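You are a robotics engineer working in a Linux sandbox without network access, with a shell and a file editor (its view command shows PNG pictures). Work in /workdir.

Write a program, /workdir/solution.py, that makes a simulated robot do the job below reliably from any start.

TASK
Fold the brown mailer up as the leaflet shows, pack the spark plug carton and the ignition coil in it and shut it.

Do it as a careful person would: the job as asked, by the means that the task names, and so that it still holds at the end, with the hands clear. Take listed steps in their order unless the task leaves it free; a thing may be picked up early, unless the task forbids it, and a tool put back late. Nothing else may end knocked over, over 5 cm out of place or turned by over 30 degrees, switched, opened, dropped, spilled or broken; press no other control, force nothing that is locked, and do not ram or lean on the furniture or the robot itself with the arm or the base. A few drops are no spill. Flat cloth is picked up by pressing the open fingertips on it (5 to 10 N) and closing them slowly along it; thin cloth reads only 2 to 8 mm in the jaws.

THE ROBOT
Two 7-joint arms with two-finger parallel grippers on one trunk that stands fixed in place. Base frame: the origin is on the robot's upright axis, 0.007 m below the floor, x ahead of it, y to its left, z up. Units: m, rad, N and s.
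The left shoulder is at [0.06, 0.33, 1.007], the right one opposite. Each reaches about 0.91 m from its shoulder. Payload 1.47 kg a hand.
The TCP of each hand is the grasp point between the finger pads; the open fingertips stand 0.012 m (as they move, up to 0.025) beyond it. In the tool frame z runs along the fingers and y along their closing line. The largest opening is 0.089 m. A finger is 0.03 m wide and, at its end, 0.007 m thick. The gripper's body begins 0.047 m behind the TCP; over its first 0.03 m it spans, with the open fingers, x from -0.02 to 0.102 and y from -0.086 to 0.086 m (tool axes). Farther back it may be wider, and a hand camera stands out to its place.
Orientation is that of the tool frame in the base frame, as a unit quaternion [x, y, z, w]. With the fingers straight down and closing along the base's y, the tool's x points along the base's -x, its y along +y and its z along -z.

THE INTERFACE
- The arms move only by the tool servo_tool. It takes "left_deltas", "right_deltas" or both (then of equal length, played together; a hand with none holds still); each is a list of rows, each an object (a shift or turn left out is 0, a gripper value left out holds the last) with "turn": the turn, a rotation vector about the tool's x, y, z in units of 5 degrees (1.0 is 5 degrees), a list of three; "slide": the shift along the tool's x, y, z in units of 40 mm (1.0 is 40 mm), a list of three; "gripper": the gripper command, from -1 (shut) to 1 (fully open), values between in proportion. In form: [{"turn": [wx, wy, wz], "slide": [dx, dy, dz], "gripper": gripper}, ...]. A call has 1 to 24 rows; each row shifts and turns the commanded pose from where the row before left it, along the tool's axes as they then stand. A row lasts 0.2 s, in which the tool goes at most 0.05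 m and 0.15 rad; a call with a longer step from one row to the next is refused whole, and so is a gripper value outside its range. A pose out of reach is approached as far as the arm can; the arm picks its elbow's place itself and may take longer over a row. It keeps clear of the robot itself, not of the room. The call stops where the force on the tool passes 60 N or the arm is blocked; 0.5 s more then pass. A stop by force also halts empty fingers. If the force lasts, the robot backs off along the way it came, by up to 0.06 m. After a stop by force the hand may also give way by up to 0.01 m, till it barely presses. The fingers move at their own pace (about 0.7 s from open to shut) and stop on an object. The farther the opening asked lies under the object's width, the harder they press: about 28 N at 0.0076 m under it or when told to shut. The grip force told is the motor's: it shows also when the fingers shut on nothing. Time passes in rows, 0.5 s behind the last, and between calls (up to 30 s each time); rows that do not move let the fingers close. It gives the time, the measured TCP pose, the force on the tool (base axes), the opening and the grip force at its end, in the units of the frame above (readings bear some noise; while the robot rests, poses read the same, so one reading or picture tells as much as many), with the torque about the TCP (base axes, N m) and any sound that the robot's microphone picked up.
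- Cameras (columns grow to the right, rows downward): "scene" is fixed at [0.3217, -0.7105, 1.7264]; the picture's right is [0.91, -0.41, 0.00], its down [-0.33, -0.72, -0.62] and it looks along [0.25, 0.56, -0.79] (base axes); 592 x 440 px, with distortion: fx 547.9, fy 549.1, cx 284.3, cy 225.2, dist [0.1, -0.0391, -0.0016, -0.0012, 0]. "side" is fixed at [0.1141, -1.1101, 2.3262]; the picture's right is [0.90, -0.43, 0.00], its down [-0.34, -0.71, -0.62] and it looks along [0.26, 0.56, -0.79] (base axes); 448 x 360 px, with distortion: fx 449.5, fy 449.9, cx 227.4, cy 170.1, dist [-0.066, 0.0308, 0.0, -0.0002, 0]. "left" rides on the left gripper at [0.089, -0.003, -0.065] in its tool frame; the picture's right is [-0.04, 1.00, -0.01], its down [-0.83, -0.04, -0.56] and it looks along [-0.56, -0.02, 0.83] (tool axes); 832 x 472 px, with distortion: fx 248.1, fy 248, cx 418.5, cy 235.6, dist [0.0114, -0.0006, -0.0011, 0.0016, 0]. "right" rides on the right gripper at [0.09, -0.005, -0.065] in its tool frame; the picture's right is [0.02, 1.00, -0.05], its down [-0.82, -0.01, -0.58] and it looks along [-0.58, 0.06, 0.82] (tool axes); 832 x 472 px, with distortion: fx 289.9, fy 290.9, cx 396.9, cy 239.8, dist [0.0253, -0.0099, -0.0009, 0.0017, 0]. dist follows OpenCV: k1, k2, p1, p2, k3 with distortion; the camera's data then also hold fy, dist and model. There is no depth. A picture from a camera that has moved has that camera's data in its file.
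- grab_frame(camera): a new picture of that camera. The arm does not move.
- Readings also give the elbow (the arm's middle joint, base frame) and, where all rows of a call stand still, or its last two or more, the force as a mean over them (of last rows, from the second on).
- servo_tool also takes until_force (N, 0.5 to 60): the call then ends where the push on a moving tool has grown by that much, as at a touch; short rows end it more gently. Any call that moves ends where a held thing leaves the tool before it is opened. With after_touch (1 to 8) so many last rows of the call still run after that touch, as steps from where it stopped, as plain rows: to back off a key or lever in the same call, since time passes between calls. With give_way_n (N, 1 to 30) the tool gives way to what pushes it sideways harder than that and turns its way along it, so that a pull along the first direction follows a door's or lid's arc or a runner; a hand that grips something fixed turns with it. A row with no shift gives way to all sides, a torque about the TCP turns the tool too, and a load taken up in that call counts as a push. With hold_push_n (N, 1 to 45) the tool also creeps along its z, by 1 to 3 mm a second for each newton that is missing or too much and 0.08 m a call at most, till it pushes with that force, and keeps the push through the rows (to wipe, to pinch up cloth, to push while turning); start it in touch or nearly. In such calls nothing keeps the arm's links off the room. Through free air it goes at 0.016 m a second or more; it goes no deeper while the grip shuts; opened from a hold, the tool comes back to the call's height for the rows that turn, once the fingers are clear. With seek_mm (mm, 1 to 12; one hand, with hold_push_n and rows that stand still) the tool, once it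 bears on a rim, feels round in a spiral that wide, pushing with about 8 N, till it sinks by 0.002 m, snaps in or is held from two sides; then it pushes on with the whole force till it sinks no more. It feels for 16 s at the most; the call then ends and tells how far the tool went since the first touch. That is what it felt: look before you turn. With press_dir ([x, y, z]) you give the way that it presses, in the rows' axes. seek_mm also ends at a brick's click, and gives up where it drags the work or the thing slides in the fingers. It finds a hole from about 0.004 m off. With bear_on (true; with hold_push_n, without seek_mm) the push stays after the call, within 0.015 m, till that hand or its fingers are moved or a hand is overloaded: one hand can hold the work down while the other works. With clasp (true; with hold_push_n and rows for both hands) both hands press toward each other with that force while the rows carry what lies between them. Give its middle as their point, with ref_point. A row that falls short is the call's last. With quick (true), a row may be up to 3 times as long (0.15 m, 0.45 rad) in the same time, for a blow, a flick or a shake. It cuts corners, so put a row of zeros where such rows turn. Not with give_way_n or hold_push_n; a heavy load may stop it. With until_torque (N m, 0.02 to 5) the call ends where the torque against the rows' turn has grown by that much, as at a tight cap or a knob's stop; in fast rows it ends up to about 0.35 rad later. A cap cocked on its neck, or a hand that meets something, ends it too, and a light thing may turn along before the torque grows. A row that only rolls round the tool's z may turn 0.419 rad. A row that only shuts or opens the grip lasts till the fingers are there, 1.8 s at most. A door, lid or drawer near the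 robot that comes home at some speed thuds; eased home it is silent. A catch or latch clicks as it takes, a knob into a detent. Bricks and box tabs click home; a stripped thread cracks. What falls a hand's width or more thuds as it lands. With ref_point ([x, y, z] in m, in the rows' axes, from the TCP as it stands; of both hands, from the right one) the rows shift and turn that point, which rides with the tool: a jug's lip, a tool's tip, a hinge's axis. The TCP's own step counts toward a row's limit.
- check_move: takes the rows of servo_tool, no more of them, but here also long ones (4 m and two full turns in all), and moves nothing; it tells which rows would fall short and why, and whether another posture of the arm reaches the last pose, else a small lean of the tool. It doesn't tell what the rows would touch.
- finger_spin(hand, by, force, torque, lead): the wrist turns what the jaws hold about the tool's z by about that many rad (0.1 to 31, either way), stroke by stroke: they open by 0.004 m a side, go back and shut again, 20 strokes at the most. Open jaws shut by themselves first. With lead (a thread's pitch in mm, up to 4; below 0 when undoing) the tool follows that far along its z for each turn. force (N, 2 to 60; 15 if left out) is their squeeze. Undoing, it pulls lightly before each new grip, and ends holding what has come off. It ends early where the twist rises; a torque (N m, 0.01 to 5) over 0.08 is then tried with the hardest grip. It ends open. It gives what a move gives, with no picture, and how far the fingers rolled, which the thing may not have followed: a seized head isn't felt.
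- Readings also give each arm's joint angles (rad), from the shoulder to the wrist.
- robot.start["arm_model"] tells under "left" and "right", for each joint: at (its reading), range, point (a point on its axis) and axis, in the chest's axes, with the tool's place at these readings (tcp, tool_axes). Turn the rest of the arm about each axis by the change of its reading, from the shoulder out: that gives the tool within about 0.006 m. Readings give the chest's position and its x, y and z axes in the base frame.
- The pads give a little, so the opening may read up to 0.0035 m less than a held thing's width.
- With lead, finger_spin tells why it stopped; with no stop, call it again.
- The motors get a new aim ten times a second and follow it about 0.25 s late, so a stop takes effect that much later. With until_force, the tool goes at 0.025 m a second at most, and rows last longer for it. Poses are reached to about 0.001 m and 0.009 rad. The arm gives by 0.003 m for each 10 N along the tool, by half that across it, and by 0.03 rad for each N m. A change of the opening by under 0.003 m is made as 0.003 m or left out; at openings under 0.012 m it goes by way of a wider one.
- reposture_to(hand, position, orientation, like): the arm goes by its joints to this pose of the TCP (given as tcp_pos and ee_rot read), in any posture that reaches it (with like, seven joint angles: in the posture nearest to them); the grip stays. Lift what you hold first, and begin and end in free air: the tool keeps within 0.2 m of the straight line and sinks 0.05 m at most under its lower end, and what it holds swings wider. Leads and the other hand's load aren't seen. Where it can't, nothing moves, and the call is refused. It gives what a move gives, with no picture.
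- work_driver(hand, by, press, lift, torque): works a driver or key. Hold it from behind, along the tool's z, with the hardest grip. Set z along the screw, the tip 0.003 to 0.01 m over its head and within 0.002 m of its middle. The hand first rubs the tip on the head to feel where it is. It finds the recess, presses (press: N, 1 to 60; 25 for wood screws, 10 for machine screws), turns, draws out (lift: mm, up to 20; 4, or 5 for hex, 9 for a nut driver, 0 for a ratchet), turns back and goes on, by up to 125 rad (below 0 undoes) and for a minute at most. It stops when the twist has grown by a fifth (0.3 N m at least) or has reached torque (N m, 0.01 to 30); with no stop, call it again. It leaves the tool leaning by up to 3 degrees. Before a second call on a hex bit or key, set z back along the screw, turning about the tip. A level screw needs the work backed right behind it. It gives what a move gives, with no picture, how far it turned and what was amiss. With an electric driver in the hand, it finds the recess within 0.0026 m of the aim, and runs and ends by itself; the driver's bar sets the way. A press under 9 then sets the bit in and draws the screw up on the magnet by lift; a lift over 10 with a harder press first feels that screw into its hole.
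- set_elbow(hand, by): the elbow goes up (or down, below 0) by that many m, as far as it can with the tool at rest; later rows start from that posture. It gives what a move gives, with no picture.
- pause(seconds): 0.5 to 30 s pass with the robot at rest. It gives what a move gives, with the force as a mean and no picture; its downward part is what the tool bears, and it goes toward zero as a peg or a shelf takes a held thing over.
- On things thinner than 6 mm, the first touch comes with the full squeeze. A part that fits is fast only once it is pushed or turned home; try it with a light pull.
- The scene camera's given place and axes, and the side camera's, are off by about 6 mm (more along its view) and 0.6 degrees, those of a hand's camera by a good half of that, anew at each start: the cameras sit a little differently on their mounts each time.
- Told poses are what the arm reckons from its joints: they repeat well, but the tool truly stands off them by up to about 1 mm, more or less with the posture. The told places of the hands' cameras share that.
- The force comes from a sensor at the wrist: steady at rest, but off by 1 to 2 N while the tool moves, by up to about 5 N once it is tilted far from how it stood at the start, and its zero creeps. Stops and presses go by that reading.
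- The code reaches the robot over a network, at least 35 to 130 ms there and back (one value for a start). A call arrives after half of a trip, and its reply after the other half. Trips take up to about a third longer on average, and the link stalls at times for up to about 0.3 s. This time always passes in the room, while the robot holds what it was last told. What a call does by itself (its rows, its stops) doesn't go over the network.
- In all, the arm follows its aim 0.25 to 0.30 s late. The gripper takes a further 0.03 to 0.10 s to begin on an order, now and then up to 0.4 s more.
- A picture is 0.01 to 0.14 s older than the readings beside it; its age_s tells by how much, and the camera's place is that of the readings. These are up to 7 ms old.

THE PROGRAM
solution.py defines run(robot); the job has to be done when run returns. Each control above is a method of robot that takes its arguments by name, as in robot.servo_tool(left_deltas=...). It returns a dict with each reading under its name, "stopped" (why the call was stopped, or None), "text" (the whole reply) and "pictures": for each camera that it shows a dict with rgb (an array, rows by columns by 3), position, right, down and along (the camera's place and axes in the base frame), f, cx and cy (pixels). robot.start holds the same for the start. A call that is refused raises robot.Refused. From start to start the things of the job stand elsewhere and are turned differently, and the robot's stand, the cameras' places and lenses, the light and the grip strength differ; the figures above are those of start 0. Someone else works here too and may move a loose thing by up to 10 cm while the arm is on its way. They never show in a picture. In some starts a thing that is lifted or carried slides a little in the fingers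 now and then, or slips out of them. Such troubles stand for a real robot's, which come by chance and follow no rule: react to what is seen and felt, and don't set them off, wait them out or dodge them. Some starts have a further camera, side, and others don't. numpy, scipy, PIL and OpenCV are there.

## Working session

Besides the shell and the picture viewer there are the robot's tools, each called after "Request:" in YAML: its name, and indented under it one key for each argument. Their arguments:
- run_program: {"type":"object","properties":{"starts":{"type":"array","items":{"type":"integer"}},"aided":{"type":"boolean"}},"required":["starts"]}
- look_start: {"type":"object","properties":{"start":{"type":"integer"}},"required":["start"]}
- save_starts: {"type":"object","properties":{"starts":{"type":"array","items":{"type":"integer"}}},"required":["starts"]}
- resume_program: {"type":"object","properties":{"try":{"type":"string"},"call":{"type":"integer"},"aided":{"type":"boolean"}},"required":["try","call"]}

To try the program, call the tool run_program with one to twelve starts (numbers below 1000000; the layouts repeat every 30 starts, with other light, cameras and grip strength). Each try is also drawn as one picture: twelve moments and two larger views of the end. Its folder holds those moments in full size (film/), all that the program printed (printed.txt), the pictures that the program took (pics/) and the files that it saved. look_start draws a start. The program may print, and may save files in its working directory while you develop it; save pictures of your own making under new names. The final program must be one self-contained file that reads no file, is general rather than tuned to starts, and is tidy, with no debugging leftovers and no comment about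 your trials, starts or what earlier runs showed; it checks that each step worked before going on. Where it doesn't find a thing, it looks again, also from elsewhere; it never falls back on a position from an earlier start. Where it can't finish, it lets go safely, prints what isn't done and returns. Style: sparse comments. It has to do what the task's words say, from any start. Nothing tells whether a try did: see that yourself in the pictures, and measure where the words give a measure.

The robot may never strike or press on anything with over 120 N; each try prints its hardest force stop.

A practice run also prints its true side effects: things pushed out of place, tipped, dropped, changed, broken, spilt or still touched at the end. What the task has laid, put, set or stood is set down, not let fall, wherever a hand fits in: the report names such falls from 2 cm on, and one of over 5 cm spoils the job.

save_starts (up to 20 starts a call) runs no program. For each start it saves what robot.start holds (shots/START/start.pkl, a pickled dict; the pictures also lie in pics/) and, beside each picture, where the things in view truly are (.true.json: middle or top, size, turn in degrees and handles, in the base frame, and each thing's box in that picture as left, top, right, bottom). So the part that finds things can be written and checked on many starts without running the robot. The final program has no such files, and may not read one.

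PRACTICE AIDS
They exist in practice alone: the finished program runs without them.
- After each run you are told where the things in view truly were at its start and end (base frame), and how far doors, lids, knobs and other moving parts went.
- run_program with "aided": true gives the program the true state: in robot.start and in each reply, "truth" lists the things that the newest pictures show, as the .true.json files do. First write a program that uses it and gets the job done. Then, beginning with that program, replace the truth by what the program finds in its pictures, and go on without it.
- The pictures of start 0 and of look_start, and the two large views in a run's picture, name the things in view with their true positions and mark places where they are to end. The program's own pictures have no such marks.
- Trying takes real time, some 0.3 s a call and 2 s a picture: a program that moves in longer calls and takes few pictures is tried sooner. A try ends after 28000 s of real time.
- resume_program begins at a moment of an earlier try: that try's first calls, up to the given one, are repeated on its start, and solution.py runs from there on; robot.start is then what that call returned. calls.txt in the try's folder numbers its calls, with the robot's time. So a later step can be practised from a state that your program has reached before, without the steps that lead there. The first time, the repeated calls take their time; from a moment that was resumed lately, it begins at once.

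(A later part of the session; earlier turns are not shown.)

```bash
cd /workdir && cp -r dev dev_063 && cat final.py && wc -l dev/*.py && cat dev/m0_motion.py
```

```text
"""builds the clean solution.py"""
import py_compile
s=''.join(open(f'/workdir/dev/{f}.py').read() for f in ('m0_motion','m1_sight','m1b_push','m2_bench','m3_fold','m4_run'))
s=''.join(l for l in s.splitlines(True) if '#DBG' not in l)
open('/workdir/solution.py','w').write(s); py_compile.compile('/workdir/solution.py',doraise=True); print(len(s.splitlines()),'lines')
     7 dev/aid.py
   122 dev/base.py
    91 dev/dbg.py
    18 dev/e1.py
    36 dev/e2.py
    20 dev/e3.py
   264 dev/m0_motion.py
   339 dev/m1_sight.py
    81 dev/m1b_push.py
   321 dev/m2_bench.py
   493 dev/m3_fold.py
    10 dev/m4_run.py
   294 dev/old_m2_fold.py
   164 dev/old_m2_onehand.py
   294 dev/old_m2_v039.py
     1 dev/x_all.py
     5 dev/x_back.py
    11 dev/x_click.py
    10 dev/x_ears.py
     8 dev/x_exp.py
     1 dev/x_len.py
     4 dev/x_lid.py
    13 dev/x_probe.py
    14 dev/x_side.py
    22 dev/x_walls.py
  2643 total
import re
from functools import partial

import cv2
import numpy as np
from scipy import ndimage
from scipy.spatial.transform import Rotation

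RIGHT, LEFT = 1, -1
NAME = {RIGHT: 'right', LEFT: 'left'}
SHOULDER = {RIGHT: np.array([60., -330.]), LEFT: np.array([60., 330.])}
OPEN = 88.8
WRIST = 271  # behind the fingertips
STAND = 170  # the front of the plate that carries the arms


class Trouble(Exception):
    """A step did not work."""


def unit(v):
    v = np.asarray(v, float)
    return v / np.linalg.norm(v)


def sin(deg):
    return np.sin(np.radians(deg))


def cos(deg):
    return np.cos(np.radians(deg))


def bearing(v):
    return np.degrees(np.arctan2(v[1], v[0]))


def wrap(deg):
    return (deg + 180) % 360 - 180


def turn(rotvec):
    return cv2.Rodrigues(np.radians(np.asarray(rotvec, float)))[0]


def spin(deg):
    return np.array([[cos(deg), -sin(deg)], [sin(deg), cos(deg)]])


def steps(a, b, size):
    return np.linspace(a, b, int(abs(b - a) / size) + 2)[1:]


def axes(pose):
    return turn([-pose[5], pose[4], 0]) @ turn([0, 0, pose[3]]) @ np.diag([1., -1., -1.])


def tip_length(gap):
    return np.sqrt(55 ** 2 - (gap / 2 - 9) ** 2) - 29.9


def tcp(pose):
    return pose[:3] - axes(pose)[:, 2] * tip_length(pose[6])


class Arm:
    def __init__(self, model, chest):
        self.at, self.range = np.array(model['at']), np.array(model['range'])
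        self.points = np.array(model['point']) + chest
        self.axis = np.array([unit(a) for a in model['axis']])
        self.tcp = np.array(model['tcp']) + chest
        self.tool = Rotation.from_matrix(np.array(model['tool_axes']).T).as_matrix()

    def forward(self, q):
        turns = Rotation.from_rotvec(self.axis * (q - self.at)[:, None]).as_matrix()
        R, shift, points, axis = np.eye(3), np.zeros(3), np.zeros((7, 3)), np.zeros((7, 3))
        for i in range(7):
            points[i], axis[i] = R @ self.points[i] + shift, R @ self.axis[i]
            R = R @ turns[i]
            shift = points[i] - R @ self.points[i]
        return R @ self.tcp + shift, R @ self.tool, points, axis

    def toward(self, q, pose, rounds, free=1):
        goal, R = tcp(pose) / 1000, axes(pose)
        for _ in range(rounds):
            p, tool, points, axis = self.forward(q)
            error = np.r_[goal - p, .3 * cv2.Rodrigues(R @ tool.T)[0].ravel()]
            if np.linalg.norm(error) < 1e-3:
                break
            J = np.vstack([np.cross(axis, p - points).T, .3 * axis.T]) * free
            step = J.T @ np.linalg.solve(J @ J.T + 1e-4 * np.eye(6), error)
            q = q + step * min(1, .4 / abs(step).max())
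        return q

    def postures(self, pose):
        """Sets of joint angles for a pose, with the upper arm turned more or less."""
        heading = np.radians(bearing(pose[:3] / 1000 - self.points[0])) * self.axis[0, 2]
        for swivel in np.linspace(-1.5, .3, 7):
            q = self.toward(np.array([heading - swivel, 0, swivel, 2, 0, 1.1, 0]), pose, 25, np.arange(7) != 2)
            q[6] = np.radians(wrap(np.degrees(q[6])))
            yield np.clip(q, *self.range.T)

    def housing(self, q, poses):
        """Where the side of the elbow's housing goes while the servo follows these poses."""
        for pose in poses:
            q = self.toward(q, pose, 4)
            _, _, points, axis = self.forward(q)
            yield points[3] * 1000 + 80 * axis[3]


class Hands:
    def __init__(self, robot):
        self.robot, self.reply, self.clicks, self.carrying, self.pose = robot, robot.start, 0, False, {}
        self.arm = {s: Arm(self.reply['arm_model'][NAME[s]], self.reply['chest position']) for s in NAME}
        self.pose = {s: self.measured(s) for s in NAME}
        self.room, self.free_height = lambda points: 450 - points[:, 1], 900

    def read(self, s, what):
        return np.array(self.reply[f'{NAME[s]}_{what}'], float)

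    def measured(self, s):
        R = Rotation.from_quat(self.read(s, 'ee_rot')).as_matrix()
        gap = float(np.clip(self.read(s, 'width') * 1000, 0, OPEN))
        flat = np.hypot(R[0, 2], R[1, 2]) + 1e-12
        lean = -R[:2, 2] / flat * bearing([-R[2, 2], flat])
        az = bearing(turn([lean[1], -lean[0], 0]) @ R[:, 0])
        tip = self.read(s, 'tcp_pos') * 1000 + R[:, 2] * tip_length(gap)
        near = self.pose[s][3] if self.pose else bearing(tip[:2] - SHOULDER[s]) - s * np.degrees(self.read(s, 'joint angles')[6])
        return np.r_[tip, near + wrap(az - near), lean, gap]

    def rows(self, ways, speed):
        count = max(map(len, ways.values()))
        at, out = {s: self.pose[s] for s in ways}, []
        for k in range(count):
            to = {s: way[min(k, len(way) - 1)] for s, way in ways.items()}
            need = 0
            for s in ways:
                d = to[s] - at[s]
                far = max(np.linalg.norm(d[:3]), np.linalg.norm(tcp(to[s]) - tcp(at[s])))
                need = max(need, far / (.2 * speed), np.linalg.norm(d[3:6]) / 7.5, abs(d[6]) / 20)
            n = int(need) + 1
            out += [{s: at[s] + (to[s] - at[s]) * i / n for s in ways} for i in range(1, n + 1)]
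            at = to
        return out

    def move(self, ways, speed=200, settle=0, **options):
        rows = self.rows(ways, speed)
        if LEFT in ways and self.pose[LEFT][2] > self.free_height:
            self.spare_wall([row[LEFT] for row in rows])
        rows += rows[-1:] * settle
        while rows:
            deltas = {s: [] for s in ways}
            for row in rows[:24]:
                for s, to in row.items():
                    R = axes(self.pose[s])
                    delta = {'slide': (R.T @ (tcp(to) - tcp(self.pose[s])) / 40).tolist(),
                             'turn': (Rotation.from_matrix(R.T @ axes(to)).as_rotvec(degrees=True) / 5).tolist()}
                    if abs(to[6] - self.pose[s][6]) > 1e-6:
                        delta['gripper'] = float(np.clip(2 * to[6] / OPEN - 1, -1, 1))
                    deltas[s].append(delta)
                    self.pose[s] = to
            self.reply = self.robot.servo_tool(**{NAME[s] + '_deltas': d for s, d in deltas.items()}, **options)
            trace(self, ways, options)  #DBG
            stopped = self.reply['stopped']
            self.clicks += sum(line.count('click') for line in self.reply['text'].split('\n') if line.startswith('heard'))
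            for s in ways:
                self.track(s, stopped, options)
            if not stopped:
                rows = rows[24:]
            elif 'left the tool' in stopped and not self.carrying:
                row = re.search(r'row (\d+)', stopped)
                rows = rows[int(row[1]) - 1 if row else min(len(rows), 24) - 1:]
            elif 'until_force' in options and 'left the tool' not in stopped:
                return False
            else:
                raise Trouble(f'a move was stopped: {stopped}')
        return True

    def track(self, s, stopped, options):
        """Rows are relative, so the pose last commanded has to be kept known."""
        error = np.r_[(self.measured(s) - self.pose[s])[:6], 0]
        free = np.linalg.norm(self.read(s, 'wrist_force')) < 3.5
        if stopped or free and np.linalg.norm(error) > 2.5:
            self.pose[s] = self.pose[s] + error
        elif 'hold_push_n' in options:
            self.pose[s] = self.pose[s] + error - np.r_[self.read(s, 'wrist_force') * [.15, .15, .3], 0, 0, 0, 0]

    def awkwardness(self, s, q, poses):
        room = self.room(np.array(list(self.arm[s].housing(q, poses))))
        missed = np.linalg.norm(self.arm[s].forward(q)[0] * 1000 - tcp(poses[0]))
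        return max(70 - room.min(), 0) + max(90 - room[-1], 0) + 8 * abs(q[2]) + 10 * max(missed - 8, 0)

    def reposture(self, s, pose, like):
        pose = np.r_[pose[:6], self.pose[s][6]]
        try:
            self.reply = self.robot.reposture_to(hand=NAME[s], position=(tcp(pose) / 1000).tolist(), like=like.tolist(),
                                                 orientation=Rotation.from_matrix(axes(pose)).as_quat().tolist())
        except self.robot.Refused as refusal:
            log('refused', s, pose, like, refusal)  #DBG
            return
        self.pose[s] = pose
        trace(self, [s], 'R')  #DBG
        self.track(s, self.reply['stopped'], {})

    def spare_wall(self, poses):
        """Before a move through free air, sets the left elbow so that it stays off the wall."""
        cost = partial(self.awkwardness, LEFT, poses=[self.pose[LEFT]] + poses)
        now = cost(self.read(LEFT, 'joint angles'))
        if now > 20:
            like = min(self.arm[LEFT].postures(self.pose[LEFT]), key=cost)
            if cost(like) < now - 15:
                self.reposture(LEFT, self.pose[LEFT], like)

    def swing(self, s, pose):
        """Goes by the joints, which also resets an elbow that has wandered."""
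        like = min(self.arm[s].postures(pose), key=partial(self.awkwardness, s, poses=[pose]))
        if abs(self.read(s, 'joint angles') - like).max() > .2:
            self.reposture(s, pose, like)
        if abs(pose - self.pose[s]).max() > .1:
            self.go(s, pose)

    def go(self, s, *poses, **options):
        return self.move({s: poses}, **options)

    def raised(self, s, by):
        return self.pose[s] + [0, 0, by, 0, 0, 0, 0]

    def bear(self, s, force):
        down = unit(np.r_[.3 * unit(SHOULDER[s] - self.pose[s][:2]), -1])
        self.go(s, self.pose[s], settle=4, hold_push_n=force, bear_on=True,
                press_dir=(axes(self.pose[s]).T @ down).tolist())

    def wait(self, seconds):
        self.reply = self.robot.pause(seconds=seconds)


class Frame:
    """The mailer's axes: x to its right, y toward its lid, z up from the table."""

    def __init__(self, origin, yaw):
        self.origin, self.yaw = np.array(origin, float), yaw

    def point(self, p):
        return self.origin + np.asarray(p, float) @ turn([0, 0, self.yaw]).T

    def local(self, p):
        return (np.asarray(p, float) - self.origin) @ turn([0, 0, self.yaw])

    def pose(self, s, tip, az=0, lean=(0, 0), gap=0, corner=0):
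        """A pose given for the right hand and mirrored for the left one; at full stretch it leans toward the shoulder."""
        pose = np.r_[self.point([s * tip[0], tip[1], tip[2]]), self.yaw + 90 + s * (az - 90),
                     spin(self.yaw) @ [s * lean[0], lean[1]], gap]
        wrist = (pose[:3] - axes(pose) @ [corner, 0, WRIST])[:2] - SHOULDER[s]
        pose[4:6] -= unit(wrist) * np.clip((np.linalg.norm(wrist) - 702) / 4, 0, 12)
        pose[:3] -= corner * axes(pose)[:, 0]
        return pose

    def against(self, s, point, normal, az=0, lean=(0, 0)):
        """The pose in which the shut fingertips just touch a face."""
        pose = self.pose(s, point, az, lean)
        normal = turn([0, 0, self.yaw]) @ unit([s * normal[0], normal[1], normal[2]])
        pose[:3] += normal * (abs(normal @ axes(pose)) @ [13.7, 4.2, -2.3] + 2.3)
        return pose
```

```bash
cd /workdir && cat dev/m1_sight.py dev/m1b_push.py
```

```text
def mirrored(half):
    return half + [(-x, y) for x, y in half[::-1]]


def strip(x0, x1, y0, y1):
    return [(x0, -y0), (x1, -y1), (x1, y1), (x0, y0)]


def cut_pattern():
    """Each panel of the flat mailer: the panel it hangs on, its hinge's foot, and its outline."""
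    panels = {'base': (None, None, strip(-89.5, 89.5, 56.2, 56.2)),
              'front': ('base', (0, -56.2), mirrored([(5, -101), (11, -110.6), (86.7, -110.6), (86.7, -56.2)])),
              'back': ('base', (0, 56.2), mirrored([(86.7, 56.2), (86.7, 110.6)])),
              'lid': ('back', (0, 110.6), mirrored([(80, 110.6), (80, 220.3)])),
              'tuck': ('lid', (0, 220.3), mirrored([(75, 220.3), (75, 250), (72, 259), (65, 266), (55, 270)]))}
    ear = np.array([(86.7, 58.7), (138, 60.2), (138, 92.5), (112.7, 107), (86.7, 108.5)])
    wing = [(80, 112), (93, 117), (107, 130), (119, 147), (125, 159), (125, 199), (80, 215.5)]
    for s in NAME:
        for name, parent, hinge, outline in (
                ('front ear', 'front', 86.7, ear[::-1] * (1, -1)), ('back ear', 'back', 86.7, ear),
                ('outer', 'base', 89.5, strip(89.5, 144, 56.2, 56.2)), ('top', ('outer', s), 144, strip(144, 150, 54, 54)),
                ('inner', ('top', s), 150, strip(150, 202, 53.5, 51)), ('wing', 'lid', 80, wing)):
            panels[name, s] = parent, (s * hinge, 0), (np.array(outline) * (s, 1))[::s]
    return panels


def along_outline(outline, spacing):
    """Points on a counter-clockwise outline, with their outward normals."""
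    outline = np.array(outline, float)
    points, normals = [], []
    for a, b in zip(outline, np.roll(outline, -1, 0)):
        count = round(np.linalg.norm(b - a) / spacing)
        points += [a + (b - a) * (i + .5) / count for i in range(count)]
        normals += [spin(-90) @ unit(b - a)] * count
    return np.reshape(points, (-1, 2)), np.reshape(normals, (-1, 2))


PANELS = cut_pattern()
SIZES = {'carton': dict(length=88., width=26., height=26.), 'coil': dict(length=60., width=35., height=14.)}


class View:
    """A picture. Its warmth is 0 on the table, about 1 on brown card and 2 on yellow."""

    def __init__(self, picture, mount, tint, span, hands):
        self.picture, self.mount = picture, mount
        self.light = np.log(cv2.GaussianBlur(np.float32(picture['rgb']), (0, 0), .8) + 6)
        red, _, blue = np.moveaxis(self.light, -1, 0)
        hidden = np.any([Hand(pose).covers(self.project, red.shape) for pose in hands], 0)
        smooth = np.where(hidden, np.nan, cv2.blur(red - blue, (9, 9)))
        self.tint = np.median(smooth[smooth < np.nanpercentile(smooth, 3) + .1]) if tint is None else tint
        table = abs(smooth - self.tint) < .07
        warmth = (red - blue - self.tint) / span
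        self.dark = np.median(blue[table] if table.mean() > .01 else blue) - blue
        self.bare = np.where(hidden, np.nan, (cv2.blur(warmth, (3, 3)) < .2) & (self.dark < .9))
        self.warmth = np.where(hidden, np.nan, warmth)

    def camera(self):
        told = np.array([self.picture[k] for k in ('right', 'down', 'along')])
        return np.array(self.picture['position']) * 1000 + self.mount[:3] @ told, turn(self.mount[3:]) @ told

    def project(self, points):
        place, R = self.camera()
        x, y, z = np.moveaxis((points - place) @ R.T, -1, 0)
        z = np.where(z > .42 * np.hypot(x, y), z, np.nan)
        x, y = x / z, y / z
        c = self.picture
        r = np.minimum(x * x + y * y, 1.3 * (c['cx'] ** 2 + c['cy'] ** 2) / c['f'] ** 2)
        k1, k2, p1, p2, k3 = c['dist']
        return np.stack([c['cx'] + c['f'] * (x * k + 2 * p1 * x * y + p2 * (r + 2 * x * x)),
                         c['cy'] + c['fy'] * (y * k + 2 * p2 * x * y + p1 * (r + 2 * y * y))], -1)


def sample(image, pixels, outside=np.nan):
    pixels = np.nan_to_num(pixels, nan=-9)
    return ndimage.map_coordinates(image, [pixels[..., 1], pixels[..., 0]], order=1, cval=outside)


class Shape(dict):
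    """Flat slabs whose places follow from the named values; it is fitted by its outline against the table."""

    def set_outlines(self, outlines, spacing):
        self.outlines = [np.array(o, float) for o in outlines]
        rims = [along_outline(o, spacing) for o in outlines]
        self.slab = np.concatenate([[i] * len(p) for i, (p, _) in enumerate(rims)]).astype(int)
        self.rim, self.outward = (np.pad(np.vstack(a), ((0, 0), (0, 1))) for a in zip(*rims))

    def place(self):
        return np.array([self['x'], self['y'], self['yaw']])

    def frame(self):
        return Frame([self['x'], self['y'], self['z']], self['yaw'])

    def placed(self, slab, points):
        A, shift = self.slabs()
        return np.einsum('nij,nj->ni', A[slab], points) + shift[slab]

    def covers(self, project, size):
        mask = np.zeros(size, np.uint8)
        for outline, A, shift in zip(self.outlines, *self.slabs()):
            pixels = project(np.vstack([outline @ A[:, :2].T + shift + z * A[:, 2] for z in (-.5, .5)]))
            pixels = pixels[np.isfinite(pixels[:, 0])]
            if len(pixels):
                cv2.fillConvexPoly(mask, cv2.convexHull(np.int32(pixels.round())), 1)
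        return mask

    def outline_in(self, view):
        A = self.slabs()[0][self.slab]
        sight = view.camera()[0] - self.placed(self.slab, self.rim)
        outward = np.einsum('nij,nj->ni', A, self.outward)
        face = -.5 * np.sign((sight * outward).sum(1) * (sight * A[:, :, 2]).sum(1))
        rim = self.rim + np.outer(face, [0, 0, 1])
        points = self.placed(self.slab, rim)
        pixels = view.project(points)
        normal = (view.project(points + 1e-4 * np.cross(outward, A[:, :, 2])) - pixels) @ spin(90)
        normal *= (np.sign((normal * (view.project(points + 1e-3 * outward) - pixels)).sum(1))
                   / np.linalg.norm(normal, axis=1))[:, None]
        return rim, pixels, normal

    def silhouette(self, view):
        rim, pixels, normal = self.outline_in(view)
        keep = sample(np.float32(self.covers(view.project, view.bare.shape)), pixels + 5 * normal) < .1
        return self.slab[keep], rim[keep], pixels[keep], normal[keep]

    def edges(self, view, reach):
        slab, rim, pixels, normal = self.silhouette(view)
        image, way = self.shows(view), np.arange(-reach, reach + 1.)
        level = sample(image, pixels[:, None] + way[:, None] * normal[:, None]) - .5
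        far = np.where((level[:, :-1] > 0) & (level[:, 1:] <= 0), abs(way[1:] - .5), np.inf)
        i, k = np.arange(len(far)), far.argmin(1)
        found = pixels + normal * (way[k] + level[i, k] / (level[i, k] - level[i, k + 1] + 1e-9))[:, None]
        good = np.isfinite(far[i, k]) & (sample(image, found - 3 * normal) > .6) & (sample(view.bare, found + 4 * normal) > .5)
        wrong = ~good & (sample(view.bare, pixels - 3 * normal) > .5)
        return slab[good], rim[good], found[good], normal[good], wrong.sum()

    def agreement(self, views):
        """How many outline points the pictures confirm, and how many they contradict."""
        edges = [self.edges(view, 3) for view in views]
        return sum(len(e[0]) for e in edges), sum(e[4] for e in edges)

    def fit(self, views, spreads, mounts=(), reaches=(14, 8, 4, 3)):
        free = [(self, key, spread) for key, spread in spreads.items()]
        free += [(mount, i, 3 if i < 3 else .4) for mount in mounts for i in range(6)]
        gone = np.zeros(len(free))
        for reach in reaches:
            edges = [self.edges(view, reach) for view in views]

            def misses():
                return np.concatenate([((view.project(self.placed(*e[:2])) - e[2]) * e[3]).sum(1) for view, e in zip(views, edges)])

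            miss, slopes, step = misses(), [], np.zeros(len(free))
            for owner, key, spread in free:
                owner[key] += 1e-3 * spread
                slopes.append(np.nan_to_num(misses() - miss) * 1e3)
                owner[key] -= 1e-3 * spread
            slopes = np.array(slopes)
            for _ in range(5):
                weighted = slopes * .2 / (1 + ((miss + step @ slopes) * 3 / reach) ** 2)
                step = -np.linalg.solve(weighted @ slopes.T + np.eye(len(free)), weighted @ miss + gone)
            for (owner, key, spread), change in zip(free, step):
                owner[key] += change * spread
            gone += step

    def search(self, views, reach, turns, cell=4):
        """Tries every shift within reach at each of these turns, and takes the best."""
        n, start, best = int(reach / cell), dict(self), (-np.inf,)
        wide = n + 320 // cell
        grid = np.stack(np.meshgrid(*[np.arange(-wide, wide + 1) * cell] * 2, [0], indexing='ij'), -1)[:, :, 0]
        layers = {}
        for yaw in start['yaw'] + np.array(turns):
            self['yaw'], score = yaw, np.zeros((2 * n + 1,) * 2)
            for view in views:
                slab, rim, _, normal = self.silhouette(view)
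                points = self.placed(slab, rim) - self.frame().origin
                for side in (-1, 1):
                    for x, y, z in np.int32(((points + side * 7 * normal @ view.camera()[1][:2]) / cell).round()):
                        if (view, z) not in layers:
                            pixels = view.project(grid + self.frame().origin + [0, 0, z * cell])
                            layers[view, z] = sample((self.shows(view) > .65) - np.nan_to_num(view.bare), pixels, 0)
                        score -= side * layers[view, z][wide + x - n:wide + x + n + 1, wide + y - n:wide + y + n + 1]
            best = max(best, (score.max(), yaw, *np.unravel_index(score.argmax(), score.shape)))
        self.update(yaw=best[1], x=start['x'] + (best[2] - n) * cell, y=start['y'] + (best[3] - n) * cell)


class Hand(Shape):
    """The fingers, their linkage and the gripper's body."""

    def __init__(self, pose):
        self.pose, half = pose, pose[6] / 2
        finger = [(half - 1, 1), (half + 8, 1), (half + 15, -10), (half + 16, -45), (half - 1, -45)]
        link = [(half, -40), (half + 16, -36), (half + 36, -56), (half / 2 + 50, -75), (half / 2 + 48, -100), (12, -100)]
        body = mirrored([(55, -88), (60, -100), (60, -120), (60, -320)])
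        self.outlines = [np.array(o) * (s, 1.) for o in (finger, link) for s in NAME] + [np.array(body)]

    def slabs(self):
        R = axes(self.pose)
        return [R[:, [1, 2, 0]] * [1, 1, width] for width in (33, 33, 33, 33, 84)], self.pose[:3] + np.outer([0, 0, 0, 0, -14], R[:, 0])


class Mailer(Shape):
    def __init__(self, **values):
        super().__init__(dict.fromkeys(PANELS, 0.), tipped=False, **values)
        self.set_outlines([outline for _, _, outline in PANELS.values()], 5)
        self.joins = np.array([[cv2.pointPolygonTest(np.float32(outline), point[:2], False) > 0 for outline in self.outlines]
                               for point in self.rim + .5 * self.outward])
        self.known = None

    def shows(self, view):
        return view.warmth

    def slabs(self):
        if self.known != self:
            R = turn([0, 0, self['yaw']]) @ turn([-self['back'] * self['tipped'], 0, 0])
            places = {None: (R, self.frame().point([0, 56.2, 1.2]) - 56.2 * R[:, 1])}
            for name, (parent, hinge, _) in PANELS.items():
                R, shift = places[parent]
                if hinge:
                    foot = np.r_[hinge, 0]
                    fold = turn(self[name] * unit([foot[1], -foot[0], 0]))
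                    R, shift = R @ fold, shift + R @ (foot - fold @ foot)
                places[name] = R, shift
            self.known = dict(self)
            self.places = np.array([places[n][0] * [1, 1, 2.4] for n in PANELS]), np.array([places[n][1] for n in PANELS])
        return self.places

    def hides(self, eye, points):
        hidden = np.zeros(len(points), bool)
        for outline, A, shift in zip(self.outlines, *self.slabs()):
            start, ends = np.linalg.solve(A, eye - shift), np.linalg.solve(A, (points - shift).T).T
            crossing = (start + (ends - start) * start[2] / (start[2] - ends[:, 2:]))[:, :2]
            hidden |= (ends[:, 2] * np.sign(start[2]) < -.5) & ((crossing > outline.min(0)) & (crossing < outline.max(0))).all(1)
        return hidden

    def sharpness(self, view):
        """For each point on a cut or folded edge, up to 1 where the picture shows an edge there and -1 where it doesn't."""
        rim, pixels, normal = self.outline_in(view)
        across = pixels[:, None] + np.arange(-2.5, 3)[:, None] * normal[:, None]
        light = np.mean([[sample(colour, across + along * (normal @ spin(90))[:, None]) for colour in np.moveaxis(view.light, -1, 0)]
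                         for along in (-3, 0, 3)], 0)
        step = (abs(light[..., 3:] - light[..., :-3]) * [.7, 1, .7]).max((0, 2))
        card = abs(sample(view.warmth, pixels - 4 * normal) - 1)
        score = (step - .1) / (step + .1) - np.clip(4 * card - 2, 0, 1)
        faces = self.slabs()[0][:, :, 2] / 2.4
        flush = (self.joins & (faces[self.slab] @ faces.T > cos(25))).any(1)
        return np.nan_to_num(score) * ~(flush | self.hides(view.camera()[0], self.placed(self.slab, rim)))

    def measure(self, views, panel):
        angles, scores, expected = np.arange(-26. * ('ear' in panel[0]), 116, 2), [], self[panel]
        hinges = [(name, panel[1]) for name in ('outer', 'top', 'inner')] if panel[0] == 'outer' else [panel]
        for angle in angles:
            self.update(dict.fromkeys(hinges, angle))
            scores.append(sum(self.sharpness(view).sum() for view in views) - .03 * abs(angle - expected))
        self.update(dict.fromkeys(hinges, angles[np.argmax(ndimage.gaussian_filter1d(scores, 1))]))
        return angles, np.array(scores)  #DBG


class Item(Shape):
    def __init__(self, **values):
        super().__init__(values)
        self.set_outlines([strip(-.5, .5, .5, .5)], 1 / 14)

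    def shows(self, view):
        return 2.2 * view.warmth + .6 * np.clip(view.dark - .25, 0, 1)

    def slabs(self):
        size = [self['length'], self['width'], self['height']]
        return (turn([0, 0, self['yaw']]) * size)[None], self.frame().point([[0, 0, size[2] / 2]])


class Table:
    """A map of the table top. Its frame stands on the middle of the front edge, with y pointing inward."""
    CELL = 3
    GRID = np.stack(np.meshgrid(np.arange(0, 1400, CELL), np.arange(-1000, 1200, CELL)), -1)

    def __init__(self, views, mailer):
        bare = self.plans(views, mailer['z'], lambda view: view.bare)
        top = ndimage.binary_opening(np.nansum(bare, 0) > .5 * np.isfinite(bare).sum(0), iterations=4)
        parts, _ = ndimage.label(top | self.under(mailer, 15))
        top &= parts == sample(parts, self.cells(mailer.frame().origin[None]))
        middle, size, yaw = cv2.minAreaRect(np.float32(self.GRID[top]))
        quarters = round((yaw + 90) / 90)
        self.length, self.depth = np.roll(size, quarters)
        self.frame = Frame([*middle, mailer['z']], yaw - 90 * quarters)
        self.frame.origin = self.frame.point([0, -self.depth / 2, 0])
        self.site = self.choose_site()

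    def choose_site(self):
        """The spot on the front edge to work at; it is square to the robot where the table stands far askew."""
        skew = self.frame.yaw + 90
        skew *= abs(skew) > 15
        across = np.clip(self.across(np.array([500, 0])), 530 * cos(skew) - self.length / 2, self.length / 2 - 465 * cos(skew))
        return Frame(self.frame.point([across, 0, 0]), self.frame.yaw - skew)

    def cells(self, points):
        return (points[..., :2] - self.GRID[0, 0]) / self.CELL

    def plans(self, views, z, image):
        points = np.dstack([self.GRID, np.full(self.GRID.shape[:2], z)])
        return np.array([sample(image(view), view.project(points)) for view in views])

    def under(self, shape, margin):
        return self.distance_from(shape.covers(self.cells, self.GRID.shape[:2])) <= margin

    def distance_from(self, mask):
        return cv2.distanceTransform(np.uint8(mask == 0), cv2.DIST_L2, 5) * self.CELL

    def across(self, points, axis=0):
        return (points[..., :2] - self.frame.origin[:2]) @ spin(self.frame.yaw)[:, axis]

    def rightward(self, points):
        return (points[..., :2] - self.site.origin[:2]) @ spin(self.site.yaw)[:, 0]

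    def inside(self, points):
        """How far points lie from the table's nearer end, and behind its front edge."""
        return self.length / 2 - abs(self.across(points)), self.across(points, 1)

    def find_items(self, views, mailer):
        bare = self.plans(views, mailer['z'] + 6, lambda view: view.bare * (view.dark < .75))
        yellow = np.nansum(self.plans(views, mailer['z'] + 12, lambda view: np.sign(view.warmth - 1.3)), 0) > 0
        ends, front = self.inside(self.GRID)
        taken = (np.fmax.reduce(bare) < .5) & (ends > 0) & (front > 0) & (front < self.depth) & ~self.under(mailer, 4)
        parts, count = ndimage.label(ndimage.binary_opening(taken, iterations=2))
        items, fixed = {}, np.zeros_like(taken)
        for part in sorted((parts == i for i in range(1, count + 1)), key=np.sum):
            (x, y), size, yaw = cv2.minAreaRect(np.float32(self.GRID[part]))
            if max(size) > 135:
                fixed |= part & (ends > 60)
            elif max(size) > 35 and min(size) > 15 and min(self.inside(np.array([x, y]))) > 20:
                name = 'carton' if yellow[part].mean() > .3 else 'coil'
                item = Item(x=x, y=y, z=mailer['z'], yaw=yaw + 90 * (size[1] > size[0]), **SIZES[name])
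                item.fit(views, dict(x=20, y=20, yaw=20, length=8, width=4, height=2), reaches=(8, 5, 3))
                item.score = np.dot(item.agreement(views), (1, -1))
                if item.score > (items[name].score if name in items else 15):
                    items[name] = item
        self.room = self.distance_from(fixed)
        return items


def turned(v, deg):
    return np.stack([v[..., 0] * cos(deg) - v[..., 1] * sin(deg), v[..., 0] * sin(deg) + v[..., 1] * cos(deg)], -1)


def carried(places, point):
    return places[..., :2] + turned(np.asarray(point, float), places[..., 2])


class Push:
    """Two fingertips push a straight edge of the flat mailer, which slides along an arc that friction sets."""
    BALANCE, SPREAD = np.array([0, 57.]), 125
    EDGES = [(203.5, 0, 180, 53), (172, 52.5, -93, 32), (172, -52.5, 93, 32), (0, -110.6, 90, 80), (48, -110.6, 90, 44),
             (0, 270, -90, 80), (125, 179, 180, 20), (104, 206.7, -110, 20)]
    CORNERS = [(203, 52), (203, -52), (138, -92), (90, -110), (125, 199), (65, 266)]

    def __init__(self, s, edge, offset, slant):
        self.point, self.heading, self.gap = np.array([s * edge[0], edge[1]]), 90 + s * (edge[2] - 90), edge[3]
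        arm = self.point + spin(self.heading) @ [0, offset * self.gap] - self.BALANCE
        force = spin(self.heading + slant)[:, 0]
        rate = (arm[0] * force[1] - arm[1] * force[0] + 1e-3) / self.SPREAD ** 2
        pole = self.BALANCE + spin(90) @ force / rate
        turns = np.degrees(np.arange(0, 170, 12) / np.linalg.norm(self.point - pole)) * np.sign(rate)
        self.way = np.c_[pole - turned(pole, turns), turns]
        self.tip = self.point - 16 * spin(self.heading)[:, 0]

    def places(self, starts):
        return np.dstack([carried(starts[:, None], self.way[:, :2]), starts[:, None, 2] + self.way[:, 2]])

    def possible(self, places, table):
        """The hand that can push as far as each place, or 0."""
        tip, middle = carried(places, self.tip), carried(places, self.BALANCE)
        ends, front = table.inside(middle)
        room = np.minimum(sample(table.room, table.cells(middle), 0), ends)
        fine = (front > np.minimum(70, front[:, :1] - 1)) & (room > np.minimum(250, room[:, :1] - 1)) & (table.inside(tip)[0] > 150)
        nearest = np.min([carried(places, (s * x, y))[..., 0] for s in NAME for x, y in self.CORNERS], 0)
        fine &= nearest > np.minimum(STAND + 10, nearest[:, :1] - 1)
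        for side in (-1, 1):
            finger = carried(places, self.tip + spin(self.heading) @ [0, side * (self.gap / 2 + 3)])
            front = table.inside(finger)[1]
            fine &= (front < -22) | (np.minimum.accumulate(front, 1) > 26) | (np.gradient(front, axis=1) < -3)
            fine &= finger[..., 0] > STAND + 25
        hand = np.zeros(fine.shape, int)
        for s in NAME:
            near = (abs(np.linalg.norm(tip - SHOULDER[s], axis=-1) - 480) < 210) & (s * table.rightward(tip) > -70)
            hand[np.minimum.accumulate(fine & near, 1)] = s
        hand[:, 0] = 0
        return hand


PUSHES = [Push(s, edge, offset, slant) for edge in Push.EDGES for s in (NAME if edge[0] else [RIGHT])
          for offset in (-.4, 0, .4) for slant in (-12, 0, 12)]


def misplacement(places, goal):
    """Under 1 is near enough; close to the robot's stand there is less play."""
    lifted = carried(goal, (48, -110.6))
    shift = (carried(places, (48, -110.6)) - lifted) @ spin(goal[2]) / [20, np.clip(lifted[0] - STAND - 33, 5, 15)]
    return np.sqrt((shift ** 2).sum(-1) + (wrap(places[..., 2] - goal[2]) / 7) ** 2)


def plan_pushes(start, goal, table, flat):
    """A beam search for the fewest pushes; each is its hand, the push and the places that the mailer passes."""
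    pushes = [push for push in PUSHES if flat or push.point[1] < 100]
    starts, plans, best = start[None], [[]], (np.inf, [])
    for depth in range(9):
        places = np.array([push.places(starts) for push in pushes])
        hands = np.array([push.possible(p, table) for push, p in zip(pushes, places)])
        ends, index = places[hands != 0], np.argwhere(hands)
        if not len(ends):
            break
        miss = misplacement(ends, goal)
        order = np.argsort(miss)
        order = order[np.sort(np.unique(ends[order] // [16, 16, 7] @ [1, 1e3, 1e6], return_index=True)[1])[:300]]
        starts, plans = ends[order], [plans[n] + [(hands[k, n, i], pushes[k], places[k, n, :i + 1].copy())] for k, n, i in index[order]]
        if miss.min() + .25 * depth < best[0]:
            best = miss.min() + .25 * depth, plans[0]
        if miss.min() < .6:
            break
    return best[1]
```

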